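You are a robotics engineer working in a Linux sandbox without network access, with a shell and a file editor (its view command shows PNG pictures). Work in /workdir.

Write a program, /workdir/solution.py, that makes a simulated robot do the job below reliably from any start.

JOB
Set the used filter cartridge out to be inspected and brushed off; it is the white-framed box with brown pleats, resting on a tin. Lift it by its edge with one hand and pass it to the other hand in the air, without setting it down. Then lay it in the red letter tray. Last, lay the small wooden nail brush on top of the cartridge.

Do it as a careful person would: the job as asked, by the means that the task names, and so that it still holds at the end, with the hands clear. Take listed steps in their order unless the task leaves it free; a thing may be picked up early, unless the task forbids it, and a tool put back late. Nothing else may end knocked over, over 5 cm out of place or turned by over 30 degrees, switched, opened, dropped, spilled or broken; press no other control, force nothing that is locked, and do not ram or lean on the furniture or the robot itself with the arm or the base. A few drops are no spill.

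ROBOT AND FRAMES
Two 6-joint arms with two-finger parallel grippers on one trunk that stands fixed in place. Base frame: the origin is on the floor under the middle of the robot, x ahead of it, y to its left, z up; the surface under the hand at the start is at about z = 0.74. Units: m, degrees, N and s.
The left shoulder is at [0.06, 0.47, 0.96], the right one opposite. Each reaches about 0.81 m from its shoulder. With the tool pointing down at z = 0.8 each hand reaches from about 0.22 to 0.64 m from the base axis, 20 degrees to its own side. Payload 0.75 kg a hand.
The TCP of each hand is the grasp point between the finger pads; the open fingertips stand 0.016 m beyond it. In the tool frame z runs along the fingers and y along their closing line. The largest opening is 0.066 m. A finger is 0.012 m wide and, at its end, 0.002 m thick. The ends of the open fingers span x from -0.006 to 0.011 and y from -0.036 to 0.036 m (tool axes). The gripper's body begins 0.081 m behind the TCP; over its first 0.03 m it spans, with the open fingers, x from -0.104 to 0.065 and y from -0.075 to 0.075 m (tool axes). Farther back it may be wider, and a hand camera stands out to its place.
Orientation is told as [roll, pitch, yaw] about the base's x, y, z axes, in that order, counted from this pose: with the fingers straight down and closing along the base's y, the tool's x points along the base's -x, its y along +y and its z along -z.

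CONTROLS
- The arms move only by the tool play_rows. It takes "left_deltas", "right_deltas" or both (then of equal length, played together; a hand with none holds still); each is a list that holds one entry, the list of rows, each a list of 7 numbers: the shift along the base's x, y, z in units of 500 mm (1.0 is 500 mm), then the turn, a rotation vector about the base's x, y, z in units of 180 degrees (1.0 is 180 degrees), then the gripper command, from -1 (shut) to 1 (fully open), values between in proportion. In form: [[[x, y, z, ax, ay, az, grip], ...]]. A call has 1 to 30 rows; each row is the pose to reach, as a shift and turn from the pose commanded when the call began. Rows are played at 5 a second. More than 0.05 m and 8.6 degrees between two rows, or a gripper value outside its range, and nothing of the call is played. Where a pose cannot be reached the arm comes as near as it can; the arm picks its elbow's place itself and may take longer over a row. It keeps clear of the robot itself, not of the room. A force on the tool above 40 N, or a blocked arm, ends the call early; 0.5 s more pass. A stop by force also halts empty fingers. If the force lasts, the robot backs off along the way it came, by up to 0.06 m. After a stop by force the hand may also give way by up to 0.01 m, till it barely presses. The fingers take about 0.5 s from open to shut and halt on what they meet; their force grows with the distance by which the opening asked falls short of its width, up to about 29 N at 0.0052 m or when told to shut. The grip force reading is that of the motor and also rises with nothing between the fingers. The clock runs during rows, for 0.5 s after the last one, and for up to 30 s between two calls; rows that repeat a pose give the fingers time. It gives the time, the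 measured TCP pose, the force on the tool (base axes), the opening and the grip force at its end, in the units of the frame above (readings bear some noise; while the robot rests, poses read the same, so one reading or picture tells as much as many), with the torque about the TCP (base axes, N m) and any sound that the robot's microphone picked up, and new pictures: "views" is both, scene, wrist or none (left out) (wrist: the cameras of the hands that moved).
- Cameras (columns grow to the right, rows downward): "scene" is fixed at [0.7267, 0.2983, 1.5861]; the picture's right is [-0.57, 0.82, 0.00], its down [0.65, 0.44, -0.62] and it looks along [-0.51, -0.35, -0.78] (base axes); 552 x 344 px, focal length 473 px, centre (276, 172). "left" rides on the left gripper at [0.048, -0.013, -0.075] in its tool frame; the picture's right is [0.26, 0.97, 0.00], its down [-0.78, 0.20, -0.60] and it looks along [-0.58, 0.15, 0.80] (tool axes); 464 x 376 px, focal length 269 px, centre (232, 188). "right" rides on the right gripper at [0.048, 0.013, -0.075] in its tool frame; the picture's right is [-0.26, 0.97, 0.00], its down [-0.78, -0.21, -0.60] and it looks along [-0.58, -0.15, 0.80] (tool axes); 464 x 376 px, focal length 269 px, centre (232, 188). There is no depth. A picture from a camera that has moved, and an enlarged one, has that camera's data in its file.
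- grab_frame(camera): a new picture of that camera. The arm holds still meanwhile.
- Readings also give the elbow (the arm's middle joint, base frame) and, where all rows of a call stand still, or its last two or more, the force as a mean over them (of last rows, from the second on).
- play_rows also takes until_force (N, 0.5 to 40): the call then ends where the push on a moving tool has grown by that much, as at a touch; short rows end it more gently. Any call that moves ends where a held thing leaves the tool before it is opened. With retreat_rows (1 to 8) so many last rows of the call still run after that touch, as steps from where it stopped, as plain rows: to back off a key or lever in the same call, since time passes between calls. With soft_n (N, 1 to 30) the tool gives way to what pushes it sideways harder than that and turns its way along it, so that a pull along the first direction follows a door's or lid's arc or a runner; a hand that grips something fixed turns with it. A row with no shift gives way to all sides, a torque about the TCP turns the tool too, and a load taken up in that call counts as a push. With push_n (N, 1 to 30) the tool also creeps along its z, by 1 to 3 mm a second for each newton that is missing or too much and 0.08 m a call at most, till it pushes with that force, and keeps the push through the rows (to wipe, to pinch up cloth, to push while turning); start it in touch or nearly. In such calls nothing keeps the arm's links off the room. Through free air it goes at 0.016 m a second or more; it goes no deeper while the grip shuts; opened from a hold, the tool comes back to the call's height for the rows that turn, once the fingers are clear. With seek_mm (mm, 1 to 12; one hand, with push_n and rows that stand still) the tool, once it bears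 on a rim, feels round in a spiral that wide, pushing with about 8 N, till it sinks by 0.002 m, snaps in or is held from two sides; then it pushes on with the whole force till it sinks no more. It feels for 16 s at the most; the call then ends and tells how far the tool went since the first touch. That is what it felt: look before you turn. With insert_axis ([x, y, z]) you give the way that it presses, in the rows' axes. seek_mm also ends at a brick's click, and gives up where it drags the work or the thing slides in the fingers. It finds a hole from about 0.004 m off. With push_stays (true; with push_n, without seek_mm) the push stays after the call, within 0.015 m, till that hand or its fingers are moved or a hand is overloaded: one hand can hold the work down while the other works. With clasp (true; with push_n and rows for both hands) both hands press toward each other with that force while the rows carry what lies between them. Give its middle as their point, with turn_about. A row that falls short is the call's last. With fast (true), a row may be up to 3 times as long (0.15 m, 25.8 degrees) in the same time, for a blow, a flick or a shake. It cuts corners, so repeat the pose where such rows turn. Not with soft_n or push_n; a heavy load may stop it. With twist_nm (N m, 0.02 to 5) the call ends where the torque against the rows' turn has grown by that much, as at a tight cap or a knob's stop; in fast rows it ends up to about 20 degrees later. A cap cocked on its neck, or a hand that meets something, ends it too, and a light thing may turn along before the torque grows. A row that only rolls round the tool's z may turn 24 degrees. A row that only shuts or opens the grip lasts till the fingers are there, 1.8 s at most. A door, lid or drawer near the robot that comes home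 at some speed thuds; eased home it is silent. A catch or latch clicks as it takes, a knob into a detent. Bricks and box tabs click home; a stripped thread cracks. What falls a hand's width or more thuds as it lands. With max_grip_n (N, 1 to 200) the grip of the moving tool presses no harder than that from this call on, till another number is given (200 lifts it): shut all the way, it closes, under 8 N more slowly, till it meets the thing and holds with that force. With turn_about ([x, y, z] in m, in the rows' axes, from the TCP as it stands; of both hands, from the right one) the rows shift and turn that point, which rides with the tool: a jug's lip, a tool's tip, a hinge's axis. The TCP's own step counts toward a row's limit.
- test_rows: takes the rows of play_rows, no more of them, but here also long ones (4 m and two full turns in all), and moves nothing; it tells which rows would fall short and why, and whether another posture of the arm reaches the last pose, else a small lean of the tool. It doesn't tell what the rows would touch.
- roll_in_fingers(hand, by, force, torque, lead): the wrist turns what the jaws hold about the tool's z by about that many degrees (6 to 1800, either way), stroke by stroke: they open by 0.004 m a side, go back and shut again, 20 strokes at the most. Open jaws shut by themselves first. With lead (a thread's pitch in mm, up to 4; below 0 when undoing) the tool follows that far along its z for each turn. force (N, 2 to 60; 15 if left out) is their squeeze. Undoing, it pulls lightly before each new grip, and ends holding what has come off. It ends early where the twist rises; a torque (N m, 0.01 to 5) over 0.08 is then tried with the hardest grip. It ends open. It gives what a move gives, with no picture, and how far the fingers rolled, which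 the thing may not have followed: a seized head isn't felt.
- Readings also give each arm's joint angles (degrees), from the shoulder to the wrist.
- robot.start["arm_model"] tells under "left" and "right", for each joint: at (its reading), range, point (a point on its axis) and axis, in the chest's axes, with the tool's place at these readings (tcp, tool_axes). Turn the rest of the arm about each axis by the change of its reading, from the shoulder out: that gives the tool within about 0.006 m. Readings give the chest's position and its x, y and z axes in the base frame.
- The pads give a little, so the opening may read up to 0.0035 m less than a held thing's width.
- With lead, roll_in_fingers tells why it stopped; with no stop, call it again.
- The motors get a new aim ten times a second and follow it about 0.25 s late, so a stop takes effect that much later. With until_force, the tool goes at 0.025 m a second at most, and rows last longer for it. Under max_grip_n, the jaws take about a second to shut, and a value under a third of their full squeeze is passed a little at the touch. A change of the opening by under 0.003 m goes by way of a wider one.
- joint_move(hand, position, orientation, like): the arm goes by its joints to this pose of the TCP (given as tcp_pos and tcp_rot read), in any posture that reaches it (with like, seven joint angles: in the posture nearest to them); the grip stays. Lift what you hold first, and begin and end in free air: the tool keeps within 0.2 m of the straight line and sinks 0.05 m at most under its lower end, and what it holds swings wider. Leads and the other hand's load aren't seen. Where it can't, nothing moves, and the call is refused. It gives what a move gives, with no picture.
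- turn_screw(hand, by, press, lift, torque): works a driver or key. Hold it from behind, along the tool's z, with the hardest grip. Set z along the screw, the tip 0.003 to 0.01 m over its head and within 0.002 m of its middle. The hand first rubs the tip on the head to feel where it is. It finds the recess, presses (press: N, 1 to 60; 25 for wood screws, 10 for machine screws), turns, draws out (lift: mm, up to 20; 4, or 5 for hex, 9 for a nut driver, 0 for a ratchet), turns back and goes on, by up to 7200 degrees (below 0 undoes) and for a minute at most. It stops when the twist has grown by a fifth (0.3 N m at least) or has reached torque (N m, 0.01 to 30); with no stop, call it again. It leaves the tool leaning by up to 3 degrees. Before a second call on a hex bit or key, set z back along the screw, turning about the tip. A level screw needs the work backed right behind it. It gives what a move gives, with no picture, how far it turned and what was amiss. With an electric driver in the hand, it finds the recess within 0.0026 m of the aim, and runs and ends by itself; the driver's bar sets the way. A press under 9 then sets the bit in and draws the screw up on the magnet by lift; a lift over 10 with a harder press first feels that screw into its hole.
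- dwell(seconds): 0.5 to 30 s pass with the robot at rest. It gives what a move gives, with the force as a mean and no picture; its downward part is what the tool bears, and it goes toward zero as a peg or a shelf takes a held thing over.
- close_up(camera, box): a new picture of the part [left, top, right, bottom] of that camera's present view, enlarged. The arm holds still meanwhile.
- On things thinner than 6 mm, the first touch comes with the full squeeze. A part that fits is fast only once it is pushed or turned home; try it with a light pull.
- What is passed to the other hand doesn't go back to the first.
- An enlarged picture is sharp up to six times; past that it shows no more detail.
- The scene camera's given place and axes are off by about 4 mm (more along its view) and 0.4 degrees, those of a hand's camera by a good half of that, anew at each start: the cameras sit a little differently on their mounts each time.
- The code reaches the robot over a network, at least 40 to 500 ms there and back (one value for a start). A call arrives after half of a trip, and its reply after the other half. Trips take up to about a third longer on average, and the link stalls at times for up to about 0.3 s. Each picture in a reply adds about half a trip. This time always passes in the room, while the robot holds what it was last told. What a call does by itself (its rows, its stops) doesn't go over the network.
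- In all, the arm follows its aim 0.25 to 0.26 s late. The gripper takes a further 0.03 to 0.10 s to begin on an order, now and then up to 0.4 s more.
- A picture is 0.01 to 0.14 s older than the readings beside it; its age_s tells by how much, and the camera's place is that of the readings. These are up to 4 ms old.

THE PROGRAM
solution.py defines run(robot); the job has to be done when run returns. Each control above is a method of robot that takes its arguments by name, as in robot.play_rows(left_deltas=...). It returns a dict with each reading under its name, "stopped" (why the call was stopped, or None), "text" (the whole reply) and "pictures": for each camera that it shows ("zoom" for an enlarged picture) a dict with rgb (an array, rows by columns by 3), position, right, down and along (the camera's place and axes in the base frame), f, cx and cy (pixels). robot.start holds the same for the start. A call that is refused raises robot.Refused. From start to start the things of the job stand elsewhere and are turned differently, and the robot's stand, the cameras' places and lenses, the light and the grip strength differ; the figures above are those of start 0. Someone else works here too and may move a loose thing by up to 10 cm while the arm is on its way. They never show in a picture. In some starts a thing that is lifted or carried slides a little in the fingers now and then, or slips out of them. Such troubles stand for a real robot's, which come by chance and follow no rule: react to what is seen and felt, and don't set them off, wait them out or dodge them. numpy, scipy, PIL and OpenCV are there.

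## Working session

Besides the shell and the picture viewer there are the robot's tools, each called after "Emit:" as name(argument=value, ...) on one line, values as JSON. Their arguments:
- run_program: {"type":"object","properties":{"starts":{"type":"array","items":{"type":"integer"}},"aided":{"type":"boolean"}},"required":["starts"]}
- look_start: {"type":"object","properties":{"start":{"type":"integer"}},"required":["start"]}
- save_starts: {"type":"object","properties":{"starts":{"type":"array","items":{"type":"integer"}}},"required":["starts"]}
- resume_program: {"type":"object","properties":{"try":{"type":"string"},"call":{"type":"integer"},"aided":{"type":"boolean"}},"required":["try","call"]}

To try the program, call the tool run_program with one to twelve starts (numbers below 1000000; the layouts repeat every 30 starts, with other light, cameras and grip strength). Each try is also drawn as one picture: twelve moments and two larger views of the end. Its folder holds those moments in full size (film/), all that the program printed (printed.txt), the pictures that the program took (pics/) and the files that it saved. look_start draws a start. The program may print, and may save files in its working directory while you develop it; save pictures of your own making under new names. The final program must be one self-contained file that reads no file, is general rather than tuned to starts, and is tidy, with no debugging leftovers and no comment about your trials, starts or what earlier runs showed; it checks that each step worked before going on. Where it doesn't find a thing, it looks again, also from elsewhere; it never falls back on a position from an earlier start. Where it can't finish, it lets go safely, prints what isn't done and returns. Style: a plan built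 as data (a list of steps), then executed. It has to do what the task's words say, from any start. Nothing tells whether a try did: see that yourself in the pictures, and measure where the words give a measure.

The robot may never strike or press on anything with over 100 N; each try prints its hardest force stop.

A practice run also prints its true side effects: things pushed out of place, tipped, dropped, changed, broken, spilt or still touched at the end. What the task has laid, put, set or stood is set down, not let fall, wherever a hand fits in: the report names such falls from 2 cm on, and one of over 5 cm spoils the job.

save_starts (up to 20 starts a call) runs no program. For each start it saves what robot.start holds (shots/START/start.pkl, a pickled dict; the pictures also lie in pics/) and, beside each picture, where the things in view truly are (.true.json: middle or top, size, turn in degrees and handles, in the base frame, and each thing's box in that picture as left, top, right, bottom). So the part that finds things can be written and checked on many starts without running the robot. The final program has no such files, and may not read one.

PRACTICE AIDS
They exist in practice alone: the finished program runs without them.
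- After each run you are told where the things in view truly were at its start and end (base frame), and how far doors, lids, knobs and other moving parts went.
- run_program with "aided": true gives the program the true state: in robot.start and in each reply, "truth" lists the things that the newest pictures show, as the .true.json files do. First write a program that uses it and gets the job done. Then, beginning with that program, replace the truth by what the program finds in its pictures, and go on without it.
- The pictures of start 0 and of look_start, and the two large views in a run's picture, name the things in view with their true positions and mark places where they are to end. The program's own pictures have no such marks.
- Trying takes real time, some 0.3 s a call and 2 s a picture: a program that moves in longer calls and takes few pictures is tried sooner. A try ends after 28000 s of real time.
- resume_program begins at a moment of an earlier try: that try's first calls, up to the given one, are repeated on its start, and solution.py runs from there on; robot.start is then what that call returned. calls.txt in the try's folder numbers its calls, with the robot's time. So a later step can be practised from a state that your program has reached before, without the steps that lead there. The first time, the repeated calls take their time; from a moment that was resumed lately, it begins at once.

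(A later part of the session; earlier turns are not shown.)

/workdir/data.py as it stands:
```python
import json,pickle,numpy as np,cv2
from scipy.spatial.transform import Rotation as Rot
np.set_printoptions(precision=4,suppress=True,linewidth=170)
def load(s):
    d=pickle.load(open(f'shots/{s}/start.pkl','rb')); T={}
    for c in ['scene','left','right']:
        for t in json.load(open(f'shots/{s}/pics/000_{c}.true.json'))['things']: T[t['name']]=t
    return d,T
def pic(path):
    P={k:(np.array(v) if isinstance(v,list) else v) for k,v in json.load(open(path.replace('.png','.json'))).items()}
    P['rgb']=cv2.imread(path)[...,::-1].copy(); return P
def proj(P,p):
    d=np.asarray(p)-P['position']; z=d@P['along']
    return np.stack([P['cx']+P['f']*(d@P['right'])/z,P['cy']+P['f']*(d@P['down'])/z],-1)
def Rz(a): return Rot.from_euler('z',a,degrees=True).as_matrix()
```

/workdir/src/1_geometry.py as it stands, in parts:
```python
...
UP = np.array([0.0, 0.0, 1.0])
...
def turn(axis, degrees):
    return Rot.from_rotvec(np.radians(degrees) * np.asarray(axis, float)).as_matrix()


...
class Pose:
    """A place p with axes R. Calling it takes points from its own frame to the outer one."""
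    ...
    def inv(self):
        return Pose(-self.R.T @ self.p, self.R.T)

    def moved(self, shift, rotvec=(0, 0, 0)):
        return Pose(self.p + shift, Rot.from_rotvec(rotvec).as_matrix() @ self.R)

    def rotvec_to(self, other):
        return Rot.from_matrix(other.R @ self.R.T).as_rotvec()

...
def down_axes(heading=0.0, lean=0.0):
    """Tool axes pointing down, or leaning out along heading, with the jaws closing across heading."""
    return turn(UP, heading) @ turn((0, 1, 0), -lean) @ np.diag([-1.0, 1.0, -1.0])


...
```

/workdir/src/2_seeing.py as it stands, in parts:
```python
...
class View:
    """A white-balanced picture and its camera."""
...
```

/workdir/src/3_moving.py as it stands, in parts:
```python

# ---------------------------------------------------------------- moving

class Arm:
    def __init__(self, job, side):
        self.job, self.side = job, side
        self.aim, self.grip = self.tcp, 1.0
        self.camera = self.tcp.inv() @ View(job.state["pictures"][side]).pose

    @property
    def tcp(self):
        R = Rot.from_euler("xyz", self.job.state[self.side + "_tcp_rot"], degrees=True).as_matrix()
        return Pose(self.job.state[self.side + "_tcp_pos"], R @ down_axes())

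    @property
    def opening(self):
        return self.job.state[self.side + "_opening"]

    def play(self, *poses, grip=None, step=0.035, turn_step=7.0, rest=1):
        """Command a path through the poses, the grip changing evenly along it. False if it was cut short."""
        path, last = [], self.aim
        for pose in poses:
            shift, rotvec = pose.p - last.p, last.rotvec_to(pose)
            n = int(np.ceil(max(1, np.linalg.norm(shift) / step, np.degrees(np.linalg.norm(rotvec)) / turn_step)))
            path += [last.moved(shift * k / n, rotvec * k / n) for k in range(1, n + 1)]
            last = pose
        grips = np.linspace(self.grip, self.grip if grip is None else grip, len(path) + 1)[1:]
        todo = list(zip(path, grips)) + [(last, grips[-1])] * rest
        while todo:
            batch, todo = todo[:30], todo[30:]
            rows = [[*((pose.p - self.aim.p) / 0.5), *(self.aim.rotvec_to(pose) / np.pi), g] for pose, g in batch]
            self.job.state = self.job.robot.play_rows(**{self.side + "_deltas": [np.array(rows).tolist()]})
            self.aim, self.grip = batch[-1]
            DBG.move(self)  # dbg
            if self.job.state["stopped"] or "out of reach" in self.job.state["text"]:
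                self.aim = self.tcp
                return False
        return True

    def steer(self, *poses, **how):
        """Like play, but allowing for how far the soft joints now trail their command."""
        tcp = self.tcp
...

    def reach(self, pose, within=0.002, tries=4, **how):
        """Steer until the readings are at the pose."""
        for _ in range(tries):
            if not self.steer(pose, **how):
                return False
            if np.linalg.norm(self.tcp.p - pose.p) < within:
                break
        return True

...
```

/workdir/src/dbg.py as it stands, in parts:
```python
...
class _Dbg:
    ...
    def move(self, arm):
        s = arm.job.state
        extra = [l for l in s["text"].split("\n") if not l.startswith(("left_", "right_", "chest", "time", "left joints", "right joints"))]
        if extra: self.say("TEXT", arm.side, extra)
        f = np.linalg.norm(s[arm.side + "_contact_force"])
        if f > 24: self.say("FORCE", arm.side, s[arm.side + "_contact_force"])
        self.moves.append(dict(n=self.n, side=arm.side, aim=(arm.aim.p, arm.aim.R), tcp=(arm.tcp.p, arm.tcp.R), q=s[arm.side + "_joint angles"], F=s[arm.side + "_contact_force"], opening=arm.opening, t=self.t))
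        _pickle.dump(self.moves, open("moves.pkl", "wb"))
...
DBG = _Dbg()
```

View /workdir/v/a.png

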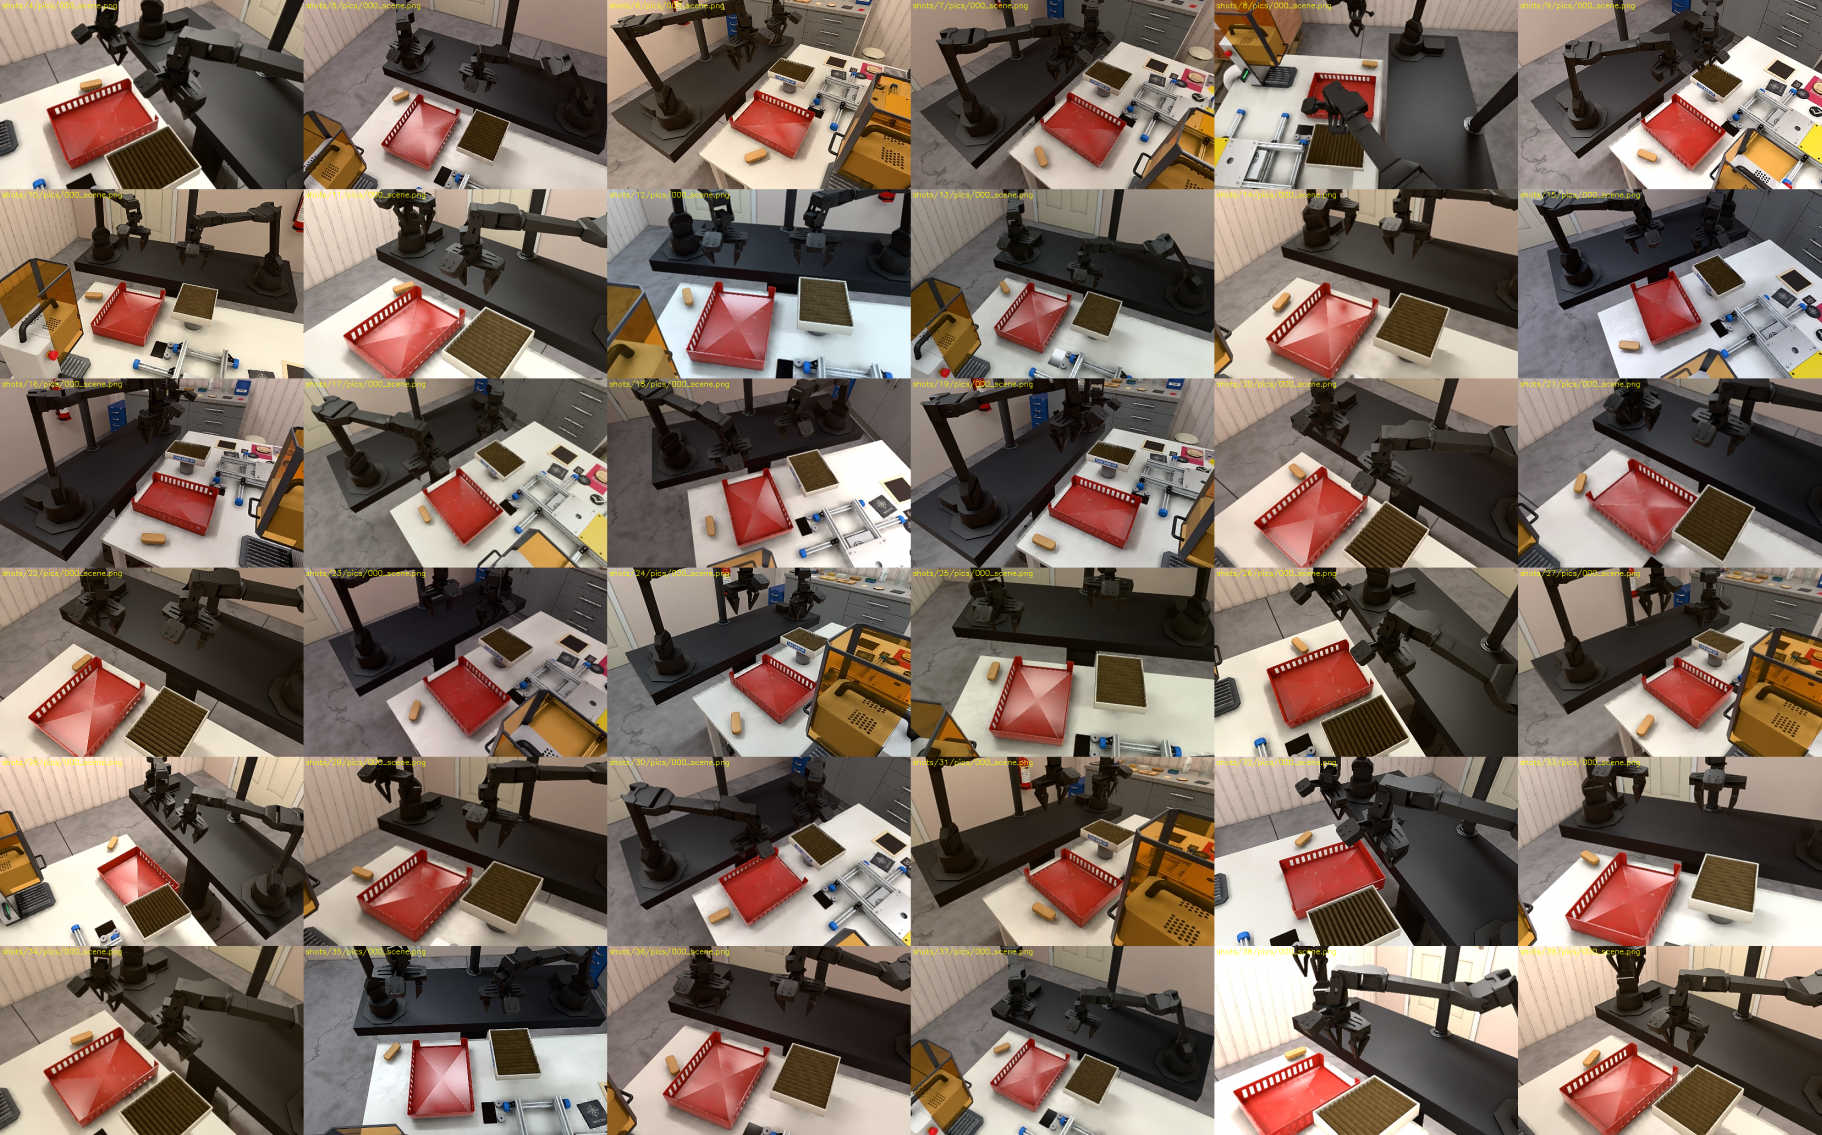

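```bash
cd /workdir && cat > t7.py <<'E'
from data import *
import sys
src=''.join(open(f).read() for f in ['src/1_geometry.py']); exec(src)
IDX=[0,1,3,4,5,6]
def mk(M,side):
    m=M[side]
    def fk(q):
        T=Pose()
        for i,j in enumerate(IDX):
            R=turn(np.array(m['axis'][j])/np.linalg.norm(m['axis'][j]),q[i]-m['at'][j]); p=np.array(m['point'][j]); T=T@Pose(p-R@p,R)
        return Pose([0,0,.9602])@T@Pose(m['tcp'],Rot.from_matrix(np.array(m['tool_axes']).T).as_matrix())
    def ik(T,q0): return least_squares(lambda q:np.r_[fk(q).p-T.p,0.2*fk(q).rotvec_to(T)],q0).x
    return fk,ik
if __name__=='__main__':
  run=sys.argv[1]
  M=pickle.load(open(run+'/model.pkl','rb')); mv=pickle.load(open(run+'/moves.pkl','rb'))
  if len(sys.argv)>3: print(M['right'])
  side=sys.argv[2]
  fk,ik=mk(M,side); last=np.array(M[side]['at'])[IDX]; lastc=last
  np.set_printoptions(precision=2,suppress=True,linewidth=220,formatter={'float':lambda x:'%6.2f'%x})
  for m in mv:
    if m['side']!=side: continue
    q=np.array(m['q'])[IDX]; qr=ik(Pose(*m['tcp']),q); qc=ik(Pose(*m['aim']),q)
    print('%3d'%m['n'],'dq',qr-last,'lag',qc-qr,'q',q.round().astype(int),'ikerr %.2f'%np.abs(qr-q).max()); last=qr
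E
python3 t7.py runs/006_start3 right 1
```

```text
{'at': [39.51, 3.0, 0.0, 89.87, -0.05, 87.58, 39.34], 'range': [[-175.0, 175.0], [-104.0, 70.0], [0.0, 0.0], [2.0, 178.0], [-175.0, 175.0], [-105.0, 126.0], [-175.0, 175.0]], 'point': [[0.06, -0.47, -0.048], [0.06, -0.47, 0.0], [0.06, -0.47, 0.0], [0.118, -0.4222, 0.2965], [0.2721, -0.2951, 0.2865], [0.3491, -0.2316, 0.2815], [0.3486, -0.2321, 0.1767]], 'axis': [[0.0, 0.0, 1.0], [-0.6362, 0.7715, 0.0], [0.0, 0.0, 0.0], [-0.6362, 0.7715, 0.0], [0.7705, 0.6354, -0.05], [-0.6363, 0.7715, -0.0009], [-0.0055, -0.0056, -1.0]], 'slides': [False, False, False, False, False, False, False], 'tcp': [0.3481, -0.2327, 0.0817], 'tool_axes': [[-1.0, -0.0022, 0.0047], [-0.0022, 1.0, -0.0056], [-0.0047, -0.0056, -1.0]]}
 18 dq [-34.42 -10.85  27.88  62.94 -12.08 -54.46] lag [  0.05   0.45   0.23   0.02   0.16  -0.64] q [  5  -8 118  63  75 -15] ikerr 0.10
 22 dq [ 10.43  15.98   4.53  37.88   1.96 -26.30] lag [  0.06   0.93  -0.28  -0.43   0.89  -0.73] q [ 16   8 122 101  78 -41] ikerr 0.08
 23 dq [  2.69   7.94   0.75   3.30   0.77  -9.60] lag [ -0.13   0.99  -0.42  -0.86   0.91  -0.17] q [ 18  16 123 104  78 -51] ikerr 0.07
 25 dq [ -0.29   1.70   4.72   3.58   0.24  -5.88] lag [ -0.29   0.94  -0.11  -0.52   0.41  -0.82] q [ 18  18 128 108  78 -57] ikerr 0.15
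 27 dq [  0.04   0.94   0.11   0.39  -0.03  -0.35] lag [ -0.21   1.00  -1.20  -1.14   0.35  -0.32] q [ 18  19 128 108  78 -57] ikerr 0.05
 29 dq [ -0.06   0.18  -1.18  -0.62   0.07   0.56] lag [ -0.02   0.96  -1.12  -1.08   0.23  -0.44] q [ 18  19 127 108  78 -57] ikerr 0.12
 31 dq [  0.58   0.15  -0.02   0.18  -0.06  -0.36] lag [ -0.08   0.97  -1.17  -0.90  -0.03  -0.32] q [ 18  19 127 108  78 -57] ikerr 0.06
 33 dq [  6.08   7.74  -3.73   6.40  -1.94  -4.85] lag [ -0.15   0.82  -1.11  -0.90  -0.06  -0.29] q [ 25  27 123 114  76 -62] ikerr 0.11
 35 dq [  5.48   1.63  -4.52   4.20  -4.03   1.20] lag [ -0.02   0.84  -1.12  -0.62   0.13  -0.23] q [ 30  28 118 118  72 -61] ikerr 0.11
 37 dq [  0.55   0.06   0.01   1.73  -0.63  -0.18] lag [ -0.00  -0.05  -0.47  -0.77   0.16  -0.10] q [ 31  28 118 120  72 -61] ikerr 0.09
 38 dq [  0.25  -0.04   0.69   0.12  -0.09   0.03] lag [ -0.21  -0.89  -0.53  -1.03   0.27   0.03] q [ 31  28 119 120  72 -61] ikerr 0.06
 39 dq [ -0.01  -0.29   0.05  -0.12   0.02   0.24] lag [ -0.41  -1.43  -0.67  -1.16   0.36  -0.07] q [ 31  28 119 120  72 -61] ikerr 0.09
 40 dq [ -0.23  -0.51   0.02  -0.30  -0.05   0.00] lag [ -0.38  -1.45  -0.83  -1.00   0.51  -0.17] q [ 31  28 119 120  72 -61] ikerr 0.04
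 42 dq [  2.10   0.68  -4.99  -0.61  -1.21   1.85] lag [  0.35   0.46  -1.28  -0.68   0.30  -0.14] q [ 33  28 114 119  70 -59] ikerr 0.10
 43 dq [  1.24   1.54  -0.47   0.72   0.07  -0.23] lag [ -0.16   0.72  -1.22  -1.07   0.02   0.18] q [ 34  30 114 120  70 -59] ikerr 0.09
 44 dq [ -0.22   0.18  -0.10  -0.07  -0.26   0.26] lag [ -0.45   0.84  -1.06  -1.36   0.04   0.23] q [ 34  30 114 120  70 -59] ikerr 0.05
 45 dq [ -0.30   0.28   0.01  -0.46  -0.13   0.02] lag [ -0.43   0.67  -0.91  -1.20   0.19   0.25] q [ 33  30 114 119  70 -59] ikerr 0.10
 47 dq [ -0.03   0.08  -0.07  -0.13  -0.15   0.64] lag [ -0.27  -0.05  -0.82  -0.98   0.14   0.18] q [ 33  30 114 119  70 -58] ikerr 0.09
 48 dq [  0.08  -0.01   0.01   0.35  -0.19   0.08] lag [ -0.19  -0.76  -0.76  -1.12   0.27   0.04] q [ 34  30 114 119  70 -58] ikerr 0.09
 49 dq [  0.04  -0.19   0.06  -0.01  -0.09   0.01] lag [ -0.14  -1.27  -0.78  -1.25   0.48  -0.11] q [ 34  30 114 119  70 -58] ikerr 0.10
 50 dq [ -0.00  -0.21  -0.02  -0.47   0.23  -0.15] lag [ -0.09  -1.57  -0.78  -0.90   0.46  -0.10] q [ 34  30 114 119  70 -58] ikerr 0.07
 52 dq [  0.13  -0.39  -0.02   0.54  -0.00  -0.05] lag [ -0.06  -1.59  -0.55  -0.64   0.23  -0.50] q [ 34  30 114 120  70 -58] ikerr 0.09
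 54 dq [ -0.03  -0.06   0.03  -0.15  -0.17  -0.32] lag [ -0.04  -1.53  -0.58  -0.49   0.40  -0.18] q [ 34  30 114 119  70 -58] ikerr 0.10
 62 dq [-13.57 -16.84  -1.08 -48.80 -12.70  35.26] lag [ -0.08  -1.54  -1.33  -0.36   0.50   0.28] q [ 20  13 112  71  57 -23] ikerr 0.08
 66 dq [ -0.19   6.87  -1.21   8.33  -1.56 -11.38] lag [ -0.09   0.74  -1.27  -0.02   0.34   0.16] q [ 20  20 111  79  56 -35] ikerr 0.07
 67 dq [ -0.10   2.36  -0.25   0.65  -0.02  -0.28] lag [ -0.09   0.77  -1.52  -0.51   0.32   0.53] q [ 20  22 111  80  56 -35] ikerr 0.12
 70 dq [ -0.62   8.65  -0.54   3.33  -0.26 -10.41] lag [ -0.09   0.67  -1.31  -0.04  -0.02  -0.08] q [ 19  31 110  83  55 -45] ikerr 0.09
 73 dq [ -0.21   4.50  -0.12   3.10   0.06  -5.28] lag [ -0.11   0.92  -1.59  -0.39   0.37   0.52] q [ 19  35 110  86  55 -50] ikerr 0.08
 76 dq [ -0.05   0.11  -0.13   0.25   0.08   0.17] lag [ -0.06   0.81  -1.46  -0.64   0.29   0.36] q [ 19  35 110  86  55 -50] ikerr 0.12
 78 dq [  0.61  -1.95   0.60  -8.74  -6.46   7.50] lag [  0.03  -0.38  -0.66  -1.68  -0.15   1.80] q [ 20  33 111  78  49 -43] ikerr 0.08
 79 dq [  0.02  -0.69   0.94  -1.28  -0.59   2.06] lag [  0.12  -0.85  -0.91  -1.53  -0.01   1.35] q [ 20  32 112  76  48 -41] ikerr 0.06
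 80 dq [  0.00  -0.05  -0.00  -0.20  -0.00   0.25] lag [  0.19  -1.26  -1.17  -1.15   0.11   0.63] q [ 20  32 112  76  48 -41] ikerr 0.06
 82 dq [  2.17   0.05  -1.46  -0.06  -2.71   0.39] lag [  0.38   0.61  -1.50  -0.99  -0.12   0.65] q [ 22  32 110  76  46 -40] ikerr 0.10
 83 dq [  0.18   1.39  -0.11   0.22  -0.39  -0.47] lag [  0.42   1.07  -1.80  -0.98   0.09   1.20] q [ 22  34 110  76  45 -41] ikerr 0.04
 85 dq [  1.14  -0.08  -0.89  -5.94  -2.97   5.81] lag [ -0.34   0.82  -1.33  -1.72   0.34   1.61] q [ 23  34 109  70  42 -35] ikerr 0.11
 86 dq [ -0.41  -0.00  -0.02  -0.52   0.14   0.66] lag [ -0.69   0.58  -0.86  -1.87   0.35   1.33] q [ 23  34 109  70  42 -34] ikerr 0.11
 87 dq [ -0.21  -0.16   0.13  -0.88  -0.04   0.50] lag [ -0.84   0.49  -0.53  -1.17   0.40   0.56] q [ 22  34 109  69  42 -34] ikerr 0.10
 89 dq [ -0.07  -1.89   0.05  -8.38  -1.30   8.07] lag [ -0.10  -0.02  -0.66  -2.23  -0.34   1.60] q [ 22  32 110  60  41 -26] ikerr 0.10
 90 dq [  0.48  -0.67   0.06  -1.21  -0.98   1.10] lag [  0.17   0.13  -0.85  -2.25  -0.14   1.73] q [ 23  31 110  59  40 -24] ikerr 0.14
 92 dq [ -2.92 -18.51  -5.23 -18.81  18.26  24.36] lag [ -0.16  -1.17  -1.28  -0.51   0.76   0.09] q [ 20  13 104  40  58   0] ikerr 0.12
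 96 dq [ -1.03 -32.54  31.66 -39.13   6.97 -43.85] lag [  1.01  -0.16   0.75  -1.29  -1.98   1.16] q [ 19 -20 136   1  65 -44] ikerr 0.10
 97 dq [  0.71   8.16   8.23  -1.16 -19.20   0.49] lag [  1.31   1.64   0.68  -1.89  -2.24   2.56] q [ 20 -12 144   0  46 -44] ikerr 0.06
 98 dq [  0.63   1.55   0.32  -0.64  -0.51   1.17] lag [  0.97   1.63   0.32  -1.35  -1.80   2.08] q [ 20 -10 144   0  46 -42] ikerr 0.13
100 dq [ -2.04   9.39   2.24   0.47 -11.58 -11.96] lag [  0.53   1.97   0.17  -1.75  -2.04   1.98] q [ 18  -1 147   0  34 -54] ikerr 0.08
102 dq [ -0.12  10.59   1.89  -0.20 -12.57  -0.33] lag [  0.91   2.21   0.08  -2.65  -2.09   3.28] q [ 18  10 149   0  22 -54] ikerr 0.16
103 dq [  0.52   0.02   0.38  -0.01  -0.40   0.33] lag [  0.77   2.20  -0.07  -2.48  -1.85   3.09] q [ 18  10 149   0  21 -54] ikerr 0.11
105 dq [  0.01   0.14   0.04   0.64   0.15  -0.69] lag [  0.76   2.06  -0.10  -3.12  -2.00   3.78] q [ 18  10 149   0  21 -55] ikerr 0.18
106 dq [ -0.15 -23.78  -6.20  -0.14  31.78  -0.13] lag [  0.90  -0.28   0.02  -1.38  -1.61   2.02] q [ 18 -14 143   0  53 -55] ikerr 0.11
108 dq [ 24.47  39.97 -56.52  -1.37  13.19  53.46] lag [  0.38   0.93  -1.34  -0.79   0.51   0.91] q [43 26 86 -1 66 -2] ikerr 0.09
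110 dq [  0.07   7.81   3.10   1.04  -9.97  -0.23] lag [  0.27   1.17  -1.05  -0.76   0.36   0.82] q [43 34 90  0 56 -2] ikerr 0.06
111 dq [ -0.01   0.19   0.01  -0.00  -0.10  -0.01] lag [  0.17   1.29  -0.73  -0.65   0.23   0.57] q [43 34 90  0 56 -2] ikerr 0.06
112 dq [ -0.04   0.17   0.14   0.11  -0.11  -0.11] lag [  0.11   1.24  -0.55  -0.65   0.19   0.42] q [43 34 90  0 56 -2] ikerr 0.07
115 dq [ -0.01   0.13   0.40  -0.02  -0.13  -0.00] lag [  0.12   1.11  -0.95  -0.64   0.33   0.43] q [43 34 90  0 56 -2] ikerr 0.10
116 dq [ -0.02  -7.51  -8.24   0.11  18.36  -0.15] lag [  0.10  -1.57  -0.87  -0.65   0.01   0.22] q [43 27 82  0 74 -2] ikerr 0.09
117 dq [ 14.47 -21.91  24.93  -0.14  -4.88  39.70] lag [  0.06  -0.90   0.04   0.07  -0.20  -0.16] q [ 57   5 107   0  69  38] ikerr 0.07
```

```bash
cd /workdir && for r in 1 0; do python3 t7.py runs/006_start$r right | cut -c1-135; echo; done;  for r in 3 0; do python3 t7.py runs/006_start$r left | cut -c1-135; echo; done; sed -n 80,100p runs/006_start3/calls.txt | cut -c1-200
```

```text
 24 dq [-44.70 -12.79  40.45  62.99 -23.32 -64.50] lag [  0.13   0.88  -0.02  -0.09   0.24  -0.88] q [  5  -8 118  63  75 -15] ikerr 0.
 28 dq [ 10.42  16.42   4.57  37.93   2.30 -26.77] lag [  0.15   0.92  -0.58  -0.58   0.63  -0.51] q [ 15   8 123 101  78 -42] ikerr 0.
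 29 dq [  2.56   8.21   0.21   2.87   1.01  -8.94] lag [  0.18   0.67  -0.44  -0.70   0.13  -0.39] q [ 18  16 123 104  79 -51] ikerr 0.
 31 dq [ -0.55   3.03   0.02  -0.88   1.43   0.95] lag [ -0.05   0.54  -1.04  -0.79  -0.07  -0.00] q [ 18  19 123 103  80 -50] ikerr 0.
 33 dq [ -0.11   0.01  -0.00   0.61  -0.82  -0.41] lag [ -0.08  -0.58  -0.44  -0.59  -0.05  -0.30] q [ 17  19 123 104  79 -50] ikerr 0.
 34 dq [ -0.00  -0.54   0.42   0.42   0.02  -0.26] lag [ -0.12  -1.15  -0.28  -0.81  -0.07  -0.30] q [ 17  19 123 104  79 -50] ikerr 0.
 36 dq [ -0.02  -0.78   0.16  -0.35  -0.09   0.15] lag [ -0.09  -0.95  -0.30  -0.65  -0.03  -0.44] q [ 17  18 123 104  79 -50] ikerr 0.
 38 dq [ -0.01  -0.04   0.18   0.24  -0.00  -0.38] lag [ -0.20  -0.73  -0.42  -0.84   0.12  -0.25] q [ 17  18 124 104  79 -50] ikerr 0.
 40 dq [  6.05   5.89  -1.49   6.13  -2.12  -5.79] lag [  0.07   0.71  -1.48  -0.87  -0.06   0.06] q [ 23  24 122 110  77 -56] ikerr 0.
 41 dq [  0.36   1.36  -1.11   0.08  -0.16   0.05] lag [ -0.01   0.85  -1.61  -0.92   0.05   0.42] q [ 24  25 121 110  77 -56] ikerr 0.
 43 dq [ -0.21   3.03  -6.53  -5.86   2.58   3.37] lag [ -0.08   0.74  -1.48  -0.81   0.17   0.06] q [ 24  28 114 104  80 -53] ikerr 0.
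 45 dq [  5.35   0.07  -0.17   6.87  -4.65  -0.35] lag [  0.02   0.50  -1.41  -0.83  -0.16   0.19] q [ 29  28 114 111  75 -53] ikerr 0.
 47 dq [-11.44  -1.64   5.67  -8.99   7.27  -0.89] lag [ -0.23  -0.98  -0.54  -0.97   0.19  -0.34] q [ 17  27 120 102  82 -54] ikerr 0.
 48 dq [ 29.90 -39.40  -9.06 -59.70 -32.17  83.85] lag [  0.25  -0.66  -0.83  -0.24   0.49  -0.13] q [ 47 -13 111  42  50  30] ikerr 0.
 50 dq [-31.20  17.48  25.79  64.27  27.40 -83.02] lag [ -0.32   1.10  -0.26  -0.55   0.51  -0.76] q [ 16   5 137 107  77 -53] ikerr 0.
 51 dq [  2.32  10.71   0.28   4.11   2.47 -10.73] lag [ -0.07   0.83  -1.02  -0.99  -0.17  -0.15] q [ 18  16 137 111  80 -64] ikerr 0.
 53 dq [  1.77  -1.40  -4.06  -1.96  -2.49   9.42] lag [ -0.19  -0.57  -1.41  -1.28   0.17  -0.24] q [ 20  14 133 109  77 -55] ikerr 0.
 54 dq [ -0.08  -1.39  -0.69  -0.80   0.16   0.19] lag [ -0.23  -0.55  -1.18  -0.73   0.28  -0.52] q [ 20  13 132 108  78 -54] ikerr 0.
 56 dq [  1.87   2.14  -0.46   2.83   2.55  -3.32] lag [  0.02   1.03  -1.33  -0.56   0.34  -0.80] q [ 22  15 132 111  80 -58] ikerr 0.
 57 dq [  0.35   1.81  -0.10   0.60   0.43  -1.09] lag [ -0.06   0.84  -1.40  -0.90   0.03  -0.02] q [ 22  17 132 112  80 -59] ikerr 0.
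 59 dq [  7.09   6.60  -2.30   7.40  -1.57  -4.92] lag [ -0.11   0.81  -1.35  -0.86  -0.27  -0.38] q [ 29  23 129 119  79 -64] ikerr 0.
 61 dq [ -1.37   0.01   0.46  -0.96   0.13  -0.39] lag [ -0.35   0.06  -0.59  -1.20   0.30  -0.43] q [ 28  23 130 118  79 -64] ikerr 0.
 62 dq [ -0.36  -0.02   0.54  -0.59   0.85  -0.31] lag [ -0.26  -0.67  -0.38  -0.99   0.00  -0.14] q [ 28  23 130 117  80 -64] ikerr 0.
 63 dq [ -0.05  -0.36  -0.01  -0.16  -0.02   0.26] lag [ -0.11  -1.04  -0.17  -0.62  -0.26  -0.10] q [ 28  23 130 117  80 -64] ikerr 0.
 65 dq [  6.15  -0.05  -1.38   7.43  -4.41   0.27] lag [ -0.28  -0.26  -1.50  -1.18  -0.17   0.06] q [ 34  23 129 124  76 -64] ikerr 0.
 66 dq [ -0.16   0.01  -1.57  -0.82  -0.01   0.39] lag [ -0.27   0.46  -1.28  -0.87  -0.02  -0.06] q [ 34  23 127 124  75 -64] ikerr 0.
 67 dq [ -0.01   0.34  -0.05   0.39  -0.09  -0.15] lag [ -0.26   0.80  -0.98  -0.95   0.21  -0.05] q [ 34  23 127 124  75 -64] ikerr 0.
 68 dq [ -0.03   0.39   0.01   0.03   0.36   0.07] lag [ -0.22   0.76  -0.71  -1.07   0.07  -0.11] q [ 34  24 127 124  76 -64] ikerr 0.
 70 dq [  3.15   2.35  -4.17   0.16  -1.59   1.37] lag [ -0.15   0.79  -1.67  -1.24  -0.33   0.47] q [ 37  26 123 124  74 -62] ikerr 0.
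 71 dq [  0.06   0.24  -1.00  -0.03  -0.50   0.71] lag [ -0.14   0.63  -1.62  -1.38  -0.22   0.26] q [ 37  26 122 124  74 -62] ikerr 0.
 73 dq [  0.00   0.05  -0.15  -0.02  -0.06   0.08] lag [ -0.14   0.58  -1.48  -1.36  -0.16   0.18] q [ 37  26 122 124  74 -61] ikerr 0.
 80 dq [ 21.76 -12.48 -46.96 -124.44  17.57 120.16] lag [ -0.03   0.73  -1.49   0.22   0.78  -0.22] q [59 14 75  0 91 59] ikerr 0.05
 82 dq [  3.85  35.35 -58.80  -0.10  24.67   3.44] lag [  1.35   2.67  -5.05   0.32  -4.50   1.59] q [ 62  50  15   0 117  62] ikerr 1.
 84 dq [-18.04 -57.10  84.59   0.74 -28.68 -17.54] lag [ -0.26  -0.39   1.31  -0.43  -0.92  -0.54] q [ 44  -8 101   0  87  44] ikerr 0.

 28 dq [-54.92 -19.12  47.45  63.20 -23.35 -74.92] lag [  0.25   0.86  -0.03  -0.27  -0.27  -0.56] q [  5  -8 118  63  76 -15] ikerr 0.
 31 dq [ 12.77  70.13 -91.39  28.55  40.20  18.59] lag [  0.24   3.07  -6.70   0.88   0.90   2.35] q [ 18  62  26  92 116   4] ikerr 0.
 32 dq [  1.49   0.48   9.28  -5.06   0.18 -11.49] lag [  0.30   0.13  -3.10  -0.37   0.27   0.41] q [ 19  62  36  87 116  -8] ikerr 0.
 33 dq [  0.13  -0.08  -0.06  -0.06  -0.55   0.19] lag [  0.22  -0.91  -3.03  -0.44   0.15   0.35] q [ 19  62  36  87 116  -8] ikerr 0.
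 35 dq [  0.01 -10.50  20.16  -7.73  -3.15 -19.70] lag [  0.03  -2.11  -0.56  -0.98  -0.23  -0.99] q [ 19  52  56  79 113 -28] ikerr 0.
 37 dq [  3.81  -0.16   6.48  -0.94  -5.09  -6.72] lag [  0.28  -1.50  -0.29  -0.80  -0.53  -0.96] q [ 23  52  63  78 108 -34] ikerr 0.
 38 dq [  0.19  -0.14   0.18   0.30  -0.16  -0.12] lag [  0.33  -0.35  -0.86  -0.75  -0.42  -0.64] q [ 23  52  63  78 107 -34] ikerr 0.
 39 dq [  0.10   0.29  -0.09   0.01   0.03   0.21] lag [  0.27   0.53  -1.39  -0.70  -0.34  -0.53] q [ 23  52  63  78 107 -34] ikerr 0.
 40 dq [  0.00   0.97  -0.34   0.10  -0.02   0.05] lag [  0.22   0.45  -1.61  -0.74  -0.23  -0.43] q [ 23  53  62  78 107 -34] ikerr 0.
 42 dq [  1.29   0.09   0.71   0.07  -1.16  -0.88] lag [  0.25  -0.42  -0.50  -0.59  -0.49  -0.55] q [ 25  53  63  78 106 -35] ikerr 0.
 43 dq [ -0.00  -0.05   1.35   0.31  -0.22  -0.12] lag [  0.30  -1.21  -0.79  -0.72  -0.50  -0.54] q [ 25  53  64  79 106 -35] ikerr 0.
 44 dq [  0.12   0.01  -0.04  -0.07  -0.06   0.22] lag [  0.23  -1.96  -1.11  -0.79  -0.45  -0.72] q [ 25  53  64  79 106 -35] ikerr 0.
 45 dq [  0.01  -0.48  -0.09  -0.08  -0.09   0.01] lag [  0.15  -2.21  -1.39  -0.77  -0.29  -0.89] q [ 25  52  64  79 106 -35] ikerr 0.
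 47 dq [ -1.10  -0.06  -2.00   0.02   1.27   0.59] lag [ -0.03  -2.00  -1.35  -0.91  -0.04  -0.59] q [ 24  52  62  79 107 -34] ikerr 0.
 48 dq [ -0.20  -0.11   0.04  -0.20  -0.01   0.01] lag [ -0.02  -1.83  -1.11  -0.93   0.16  -0.36] q [ 24  52  62  78 107 -34] ikerr 0.
 49 dq [ -0.01  -0.03   0.02  -0.00   0.01   0.01] lag [  0.01  -1.64  -0.89  -0.96   0.34  -0.13] q [ 24  52  62  78 107 -34] ikerr 0.
 50 dq [ -0.02   0.02  -0.05  -0.03   0.52   0.69] lag [  0.05  -1.46  -0.62  -0.96  -0.01  -0.60] q [ 24  52  62  78 108 -34] ikerr 0.
 52 dq [  1.04  -0.03   1.59  -0.02  -1.14  -1.33] lag [  0.18  -1.44  -0.40  -0.81  -0.52  -0.90] q [ 24  52  64  78 106 -35] ikerr 0.
 53 dq [  0.04  -0.03   0.21   0.03  -0.40  -0.25] lag [  0.28  -1.32  -0.50  -0.64  -0.59  -0.93] q [ 25  52  64  78 106 -35] ikerr 0.
 55 dq [  2.43  -0.80   2.66   0.79  -2.40  -0.75] lag [  0.23  -2.25  -0.21  -0.51  -0.53  -1.00] q [ 27  51  67  79 104 -36] ikerr 0.
 56 dq [  0.01  -1.13   0.70   0.47  -0.35  -0.55] lag [  0.18  -2.01  -0.70  -0.80  -0.07  -0.54] q [ 27  50  67  80 103 -37] ikerr 0.
 58 dq [  0.79  -0.12   0.50   0.00  -0.23  -0.26] lag [  0.23  -1.81  -0.63  -0.88  -0.35  -0.55] q [ 28  50  68  80 103 -37] ikerr 0.
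 59 dq [  0.10  -0.07   0.05   0.00   0.00   0.02] lag [  0.18  -1.52  -0.63  -0.93  -0.62  -0.59] q [ 28  50  68  80 103 -37] ikerr 0.
 60 dq [ -0.02   0.01   0.02  -0.19  -0.49  -0.16] lag [  0.15  -1.24  -0.66  -0.77  -0.40  -0.48] q [ 28  50  68  80 103 -37] ikerr 0.
 62 dq [  2.18  -2.94   8.73   4.20  -6.76  -6.44] lag [  0.26  -2.08  -0.53  -0.67  -0.50  -0.71] q [ 30  47  77  84  96 -43] ikerr 0.
 63 dq [  0.19  -0.89   0.05   0.01  -0.15  -0.27] lag [  0.19  -1.97  -0.60  -0.58  -0.39  -0.61] q [ 30  46  77  84  96 -44] ikerr 0.
 65 dq [ -0.01  -0.26   0.20   0.13   0.00  -0.02] lag [  0.21  -1.71  -0.79  -0.71  -0.39  -0.59] q [ 30  46  77  84  96 -44] ikerr 0.
 73 dq [ -6.64 -38.47  46.85   0.98 -38.43   7.76] lag [  0.07  -1.34  -0.43  -0.42  -0.07   0.34] q [ 24   7 124  85  57 -36] ikerr 0.
 77 dq [  5.14   3.36   2.42  10.09  -9.96 -18.54] lag [  0.34   0.68  -0.23   0.34  -0.41  -0.65] q [ 29  11 126  95  47 -54] ikerr 0.
 78 dq [  0.19   2.01   0.29   1.20  -0.06  -1.57] lag [  0.37   0.58  -0.54  -0.24  -0.53   0.44] q [ 29  13 126  96  47 -56] ikerr 0.
 81 dq [ 10.62  19.88 -33.75  -0.98 -27.08 -19.77] lag [  0.16   1.85  -0.43  -0.86  -2.35  -3.71] q [ 40  33  93  95  20 -76] ikerr 0.
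 82 dq [  0.31   0.69  -0.10   2.71  -1.70  -7.50] lag [ -0.14   2.48   0.04  -1.28  -2.77  -2.98] q [ 40  33  93  98  18 -84] ikerr 0.
 83 dq [ -0.04   0.64   0.04  -1.53  -0.59   0.83] lag [ -0.41   2.47   0.42  -1.21  -2.60  -2.07] q [ 40  34  93  97  18 -83] ikerr 0.
 84 dq [ -0.12   0.35   0.67   0.71  -0.03  -0.99] lag [ -0.60   2.03   0.22  -1.74  -2.30  -0.35] q [ 40  34  93  97  18 -83] ikerr 0.

  3 dq [-72.50  -1.30  73.34  80.68  -6.00 -121.33] lag [  0.33   1.46  -1.31  -0.63  -0.60  -1.31] q [-11  22 129  81  96 -60] ikerr 0
  4 dq [  2.71   9.77  -1.92   0.86  -2.47  -8.88] lag [  0.57   1.31  -1.31  -0.20  -1.11  -1.00] q [ -8  32 127  82  94 -69] ikerr 0.
  6 dq [  7.05   4.73   1.78  11.46  -5.23  -9.78] lag [  0.39   1.37  -0.72  -0.36  -0.74  -0.84] q [ -2  36 129  93  88 -79] ikerr 0.
  7 dq [  0.02   0.27   0.74   0.17   0.22  -0.12] lag [  0.30   1.13  -0.74  -0.76  -0.68  -0.61] q [ -2  36 130  93  89 -79] ikerr 0.
  9 dq [  6.54   0.42  -0.63   5.36  -1.35   0.78] lag [  0.32   1.26  -1.55  -0.61  -0.84  -0.39] q [  5  37 129  99  87 -78] ikerr 0.
 10 dq [  0.08   0.19  -0.91   0.05  -0.13   0.32] lag [  0.29   1.20  -1.42  -0.48  -0.90  -0.57] q [  5  37 128  99  87 -78] ikerr 0.
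 12 dq [  4.54   0.55  -1.44   3.76  -1.18   0.68] lag [  0.40   1.12  -1.68  -0.62  -1.06  -0.13] q [ 10  38 127 102  86 -77] ikerr 0.
 14 dq [  0.03   0.06  -0.08   0.02  -0.01   0.02] lag [  0.37   1.06  -1.60  -0.64  -1.04  -0.15] q [ 10  38 126 102  86 -77] ikerr 0.
 16 dq [  0.20 -18.88   1.97  -1.93  -3.96  18.08] lag [  0.17  -0.77  -0.78  -0.82  -0.43  -0.51] q [ 10  19 128 100  82 -59] ikerr 0.
 19 dq [ 23.00   6.47 -14.39  15.21 -13.13   3.75] lag [ -0.09   1.09  -1.90  -0.75   0.13  -0.05] q [ 33  25 114 116  69 -55] ikerr 0.
 20 dq [ -0.01   1.95  -1.37   0.53   0.90   0.32] lag [ -0.09   0.74  -1.48  -0.55   0.04  -0.07] q [ 33  27 113 116  70 -55] ikerr 0.
 56 dq [ -0.04   0.37  -0.32   0.49   0.20  -0.01] lag [ -0.05   0.37  -1.16  -1.04  -0.16  -0.06] q [ 33  28 112 117  70 -55] ikerr 0.
 57 dq [-12.47  -3.74   9.11  -9.44   8.68  -1.20] lag [ -0.10  -0.67  -0.57  -0.95   0.13  -0.74] q [ 20  24 122 107  79 -56] ikerr 0.
 59 dq [ -6.84 -37.64  -4.62 -60.01  -6.82  57.12] lag [  0.71  -0.25  -0.59  -0.86  -0.55   0.15] q [ 14 -14 117  47  72   1] ikerr 0.
 63 dq [ 52.54  23.05 -26.06 -25.62 -27.88  55.01] lag [  0.06   1.22  -1.52   0.14   0.76  -0.51] q [66  9 91 22 44 56] ikerr 0.09
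 94 dq [-60.74 -25.05  26.90  25.19  34.10 -59.96] lag [  0.71   0.40  -0.16  -0.62  -0.92  -0.59] q [  5 -16 118  47  78  -4] ikerr 0.

  3 dq [-69.77   9.38  50.41  74.52   8.48 -111.48] lag [  0.06   1.20  -1.26  -0.77  -0.02  -0.86] q [-18  23 127  75  99 -60] ikerr 0
  4 dq [  2.14   9.25  -1.44   0.28  -2.36  -8.03] lag [  0.47   0.93  -1.19  -0.53  -0.90  -0.80] q [-16  32 125  75  97 -68] ikerr 0.
  6 dq [ -1.68  -1.74   1.83   0.61  -0.70   1.07] lag [  0.02  -0.80  -0.18  -0.50  -1.01  -0.28] q [-18  30 127  76  96 -67] ikerr 0.
  7 dq [ -0.56  -2.03   1.14   0.02  -0.29   0.95] lag [  0.11  -0.54  -0.39  -0.52  -0.82  -0.56] q [-19  28 128  76  96 -66] ikerr 0.
  9 dq [  1.77  -0.10   1.00   5.53  -0.95  -2.41] lag [  0.46   1.31  -0.54  -0.54  -0.70  -1.05] q [-17  28 129  81  95 -69] ikerr 0.
 10 dq [  0.51   1.89   0.02   0.11   0.03  -0.57] lag [  0.34   1.24  -0.74  -0.62  -0.62  -0.88] q [-16  30 129  81  95 -69] ikerr 0.
 12 dq [  6.86   7.12  -2.42   4.98  -2.02  -3.58] lag [  0.26   1.02  -1.51  -0.69  -0.79  -0.59] q [-10  37 127  86  93 -73] ikerr 0.
 13 dq [  0.00  -0.01  -0.63   0.02  -0.27  -0.07] lag [  0.23   0.86  -1.50  -0.81  -0.72  -0.47] q [-10  37 126  86  93 -73] ikerr 0.
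 15 dq [ -1.27   0.05  -0.13  -1.40   0.10  -0.05] lag [ -0.06   0.96  -1.61  -0.99  -0.31  -0.40] q [-11  38 126  85  93 -73] ikerr 0.
 17 dq [  5.66  -0.06  -0.05   5.50  -1.40   0.18] lag [  0.22   0.72  -1.18  -0.71  -0.34  -0.47] q [ -5  37 126  90  91 -73] ikerr 0.
 18 dq [  0.39   0.03   0.02   0.53   0.05  -0.05] lag [  0.22   0.44  -0.79  -0.83  -0.39  -0.51] q [ -5  37 126  91  91 -73] ikerr 0.
 19 dq [  0.07  -0.01   0.23   0.07  -0.02  -0.22] lag [  0.16   0.17  -0.62  -1.00  -0.42  -0.33] q [ -5  37 126  91  91 -73] ikerr 0.
 21 dq [  4.72   0.03   0.02   3.27  -0.74   0.81] lag [  0.18   0.17  -1.42  -0.77  -0.86   0.09] q [  0  37 126  94  91 -72] ikerr 0.
 22 dq [  0.07   0.01  -0.54   0.39  -0.67   0.52] lag [  0.16   0.18  -1.67  -0.90  -0.58  -0.08] q [  0  37 126  94  90 -72] ikerr 0.
 24 dq [  0.04  -0.06  -0.10   0.03  -0.02  -0.03] lag [  0.13   0.24  -1.56  -0.93  -0.56  -0.04] q [  0  37 126  94  90 -72] ikerr 0.
 26 dq [ -0.03 -18.95   1.49  -0.35  -1.37  18.42] lag [  0.15  -0.98  -0.87  -0.92  -0.26  -0.49] q [  0  18 127  94  89 -53] ikerr 0.
 29 dq [ 31.09  31.80 -64.22 -10.95  13.13  29.54] lag [  0.25   0.57  -2.18  -0.49   0.67  -0.06] q [ 31  50  63  83 102 -24] ikerr 0.
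 67 dq [  0.15   0.57  -0.59  -0.01   0.28   0.30] lag [  0.10  -0.01  -1.60  -0.48   0.40  -0.36] q [ 31  51  62  83 102 -23] ikerr 0.
 68 dq [ -8.57   6.41 -14.15  -0.57   9.09   6.43] lag [ -0.04   0.77  -2.10  -0.68   0.54  -0.24] q [ 23  57  48  83 111 -17] ikerr 0.
 70 dq [ -9.11 -70.65  67.82 -35.30 -39.22  18.04] lag [  0.56  -0.51   0.23  -0.93  -0.68   0.10] q [ 14 -13 116  47  72   1] ikerr 0.
 74 dq [ 58.14  12.67 -12.51 -30.14 -31.79  61.90] lag [ -0.42   0.81  -0.73   1.43  -0.05  -1.77] q [ 72  -1 104  17  40  63] ikerr 0.

80 92.3 s play_rows
81 92.5 s grab_frame
82 94.2 s play_rows
83 95.5 s play_rows
84 95.7 s grab_frame
85 97.1 s play_rows
86 98.2 s play_rows
87 99.4 s play_rows
88 99.6 s grab_frame
89 101.0 s play_rows
90 102.1 s play_rows
91 102.3 s grab_frame
92 105.2 s play_rows
93 105.4 s grab_frame
94 108.5 s play_rows
95 108.7 s grab_frame
96 112.0 s play_rows
97 113.9 s play_rows
98 115.0 s play_rows
99 115.2 s grab_frame
100 117.2 s play_rows
```

```bash
cd /workdir && python3 - <<'E'
import re
s=open('src/3_moving.py').read()
new='''

# ---------------------------------------------------------------- moving

WRIST = (0.0, 0.0, -0.2)
# Half of the band in which friction holds the waist, the shoulder and the elbow still.
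DEAD_BAND = np.radians([0.15, 0.9, 0.45])


class Arm:
    def __init__(self, job, side):
        self.job, self.side = job, side
        self.aim, self.grip, self.slack = self.tcp, 1.0, np.zeros(3)
        self.camera = self.tcp.inv() @ View(job.state["pictures"][side]).pose
        self.shoulder = np.add(job.state["chest position"], job.state["arm_model"][side]["point"][1])

    @property
    def tcp(self):
        R = Rot.from_euler("xyz", self.job.state[self.side + "_tcp_rot"], degrees=True).as_matrix()
        return Pose(self.job.state[self.side + "_tcp_pos"], R @ down_axes())

    @property
    def opening(self):
        return self.job.state[self.side + "_opening"]

    def hinges(self):
        """Axes of the waist, the shoulder and the elbow, and a point on each."""
        across = np.cross(UP, self.tcp(WRIST) - self.shoulder)
        across /= np.linalg.norm(across)
        return np.array([UP, across, across]), np.array([self.shoulder] * 2 + [self.job.state[self.side + "_elbow"]])

    def joint_turns(self, start, end):
        axes, points = self.hinges()
        return np.linalg.lstsq(np.cross(axes, self.tcp(WRIST) - points).T, end(WRIST) - start(WRIST), rcond=None)[0]

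    def play(self, *poses, grip=None, step=0.035, turn_step=7.0, rest=1):
        """Command a path through the poses, the grip changing evenly along it. False if it was cut short."""
        path, last = [], self.aim
        for pose in poses:
            shift, rotvec = pose.p - last.p, last.rotvec_to(pose)
            n = int(np.ceil(max(1, np.linalg.norm(shift) / step, np.degrees(np.linalg.norm(rotvec)) / turn_step)))
            path += [last.moved(shift * k / n, rotvec * k / n) for k in range(1, n + 1)]
            last = pose
        grips = np.linspace(self.grip, self.grip if grip is None else grip, len(path) + 1)[1:]
        todo = list(zip(path, grips)) + [(last, grips[-1])] * rest
        while todo:
            batch, todo = todo[:30], todo[30:]
            rows = [[*((pose.p - self.aim.p) / 0.5), *(self.aim.rotvec_to(pose) / np.pi), g] for pose, g in batch]
            self.job.state = self.job.robot.play_rows(**{self.side + "_deltas": [np.array(rows).tolist()]})
            for pose, self.grip in batch:
                self.slack = np.clip(self.slack + self.joint_turns(self.aim, pose), -DEAD_BAND, DEAD_BAND)
                self.aim = pose
            DBG.move(self)  # dbg
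            if self.job.state["stopped"] or "out of reach" in self.job.state["text"]:
                self.aim, self.slack = self.tcp, np.zeros(3)
                return False
        return True

    def steer(self, *poses, **how):
        """Like play, but allowing for how the soft joints trail their command, and stick where they turn back."""
        tcp, (axes, points) = self.tcp, self.hinges()
        need = self.joint_turns(tcp, poses[0])
        extra = np.where(np.abs(need) > 0.003, np.sign(need) * DEAD_BAND - self.slack, 0.0)
        lag = self.aim.p - tcp.p + extra @ np.cross(axes, tcp.p - points), tcp.rotvec_to(self.aim) + extra @ axes
        return self.play(*[pose.moved(*lag) for pose in (tcp, *poses)], **how)
'''
i=s.index('\n    def reach')
open('src/3_moving.py','w').write(new+s[i:])
E
python3 - <<'E'
import pickle,numpy as np
d=pickle.load(open('/workdir/shots/3/start.pkl','rb')); print({k:(v if k not in('pictures','arm_model','text') else '...') for k,v in d.items()})
mv=pickle.load(open('/workdir/runs/006_start3/moves.pkl','rb'))
for m in mv:
    if m['n']==73: print(repr(m['aim']))
E
sed -n 70,78p runs/006_start3/calls.txt
```

```text
{'stopped': None, 'text': '...', 'time': 0.0, 'left_tcp_pos': [0.2831, 0.0629, 1.071], 'left_tcp_rot': [0.7, 0.4, -0.1], 'left_contact_force': [0.4, 0.6, 0.4], 'left_ft_torque': [-0.02, 0.01, 0.01], 'left_opening': 0.0663, 'left_grip_force': 0.0, 'left_joint angles': [61.3, 23.1, 0.0, 55.6, 0.0, 102.1, 61.2], 'left_elbow': [0.1433, 0.3201, 1.2127], 'right_tcp_pos': [0.348, -0.233, 1.0416], 'right_tcp_rot': [-0.3, 0.3, 0.1], 'right_contact_force': [-0.3, 0.3, 0.1], 'right_ft_torque': [-0.04, 0.04, 0.03], 'right_opening': 0.066, 'right_grip_force': 0.0, 'right_joint angles': [39.5, 3.0, 0.0, 89.9, 0.0, 87.6, 39.3], 'right_elbow':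 [0.1202, -0.4227, 1.2567], 'chest position': [0.0002, -0.0, 0.9599], 'chest axes': [[1.0, -0.0002, 0.0], [0.0002, 1.0, 0.0], [0.0, 0.0, 1.0]], 'pictures': '...', 'arm_model': '...'}
(array([ 0.43458301, -0.168399  ,  0.82345196]), array([[-0.99949068, -0.03103624, -0.00742486],
       [-0.02187088,  0.4967703 ,  0.86760644],
       [-0.02323879,  0.86732694, -0.49719608]]))
70 82.5 s play_rows
71 82.7 s grab_frame
72 83.1 s grab_frame
73 85.0 s play_rows
74 85.2 s grab_frame
75 85.7 s grab_frame
76 88.0 s play_rows
77 88.2 s grab_frame
78 90.0 s play_rows
```

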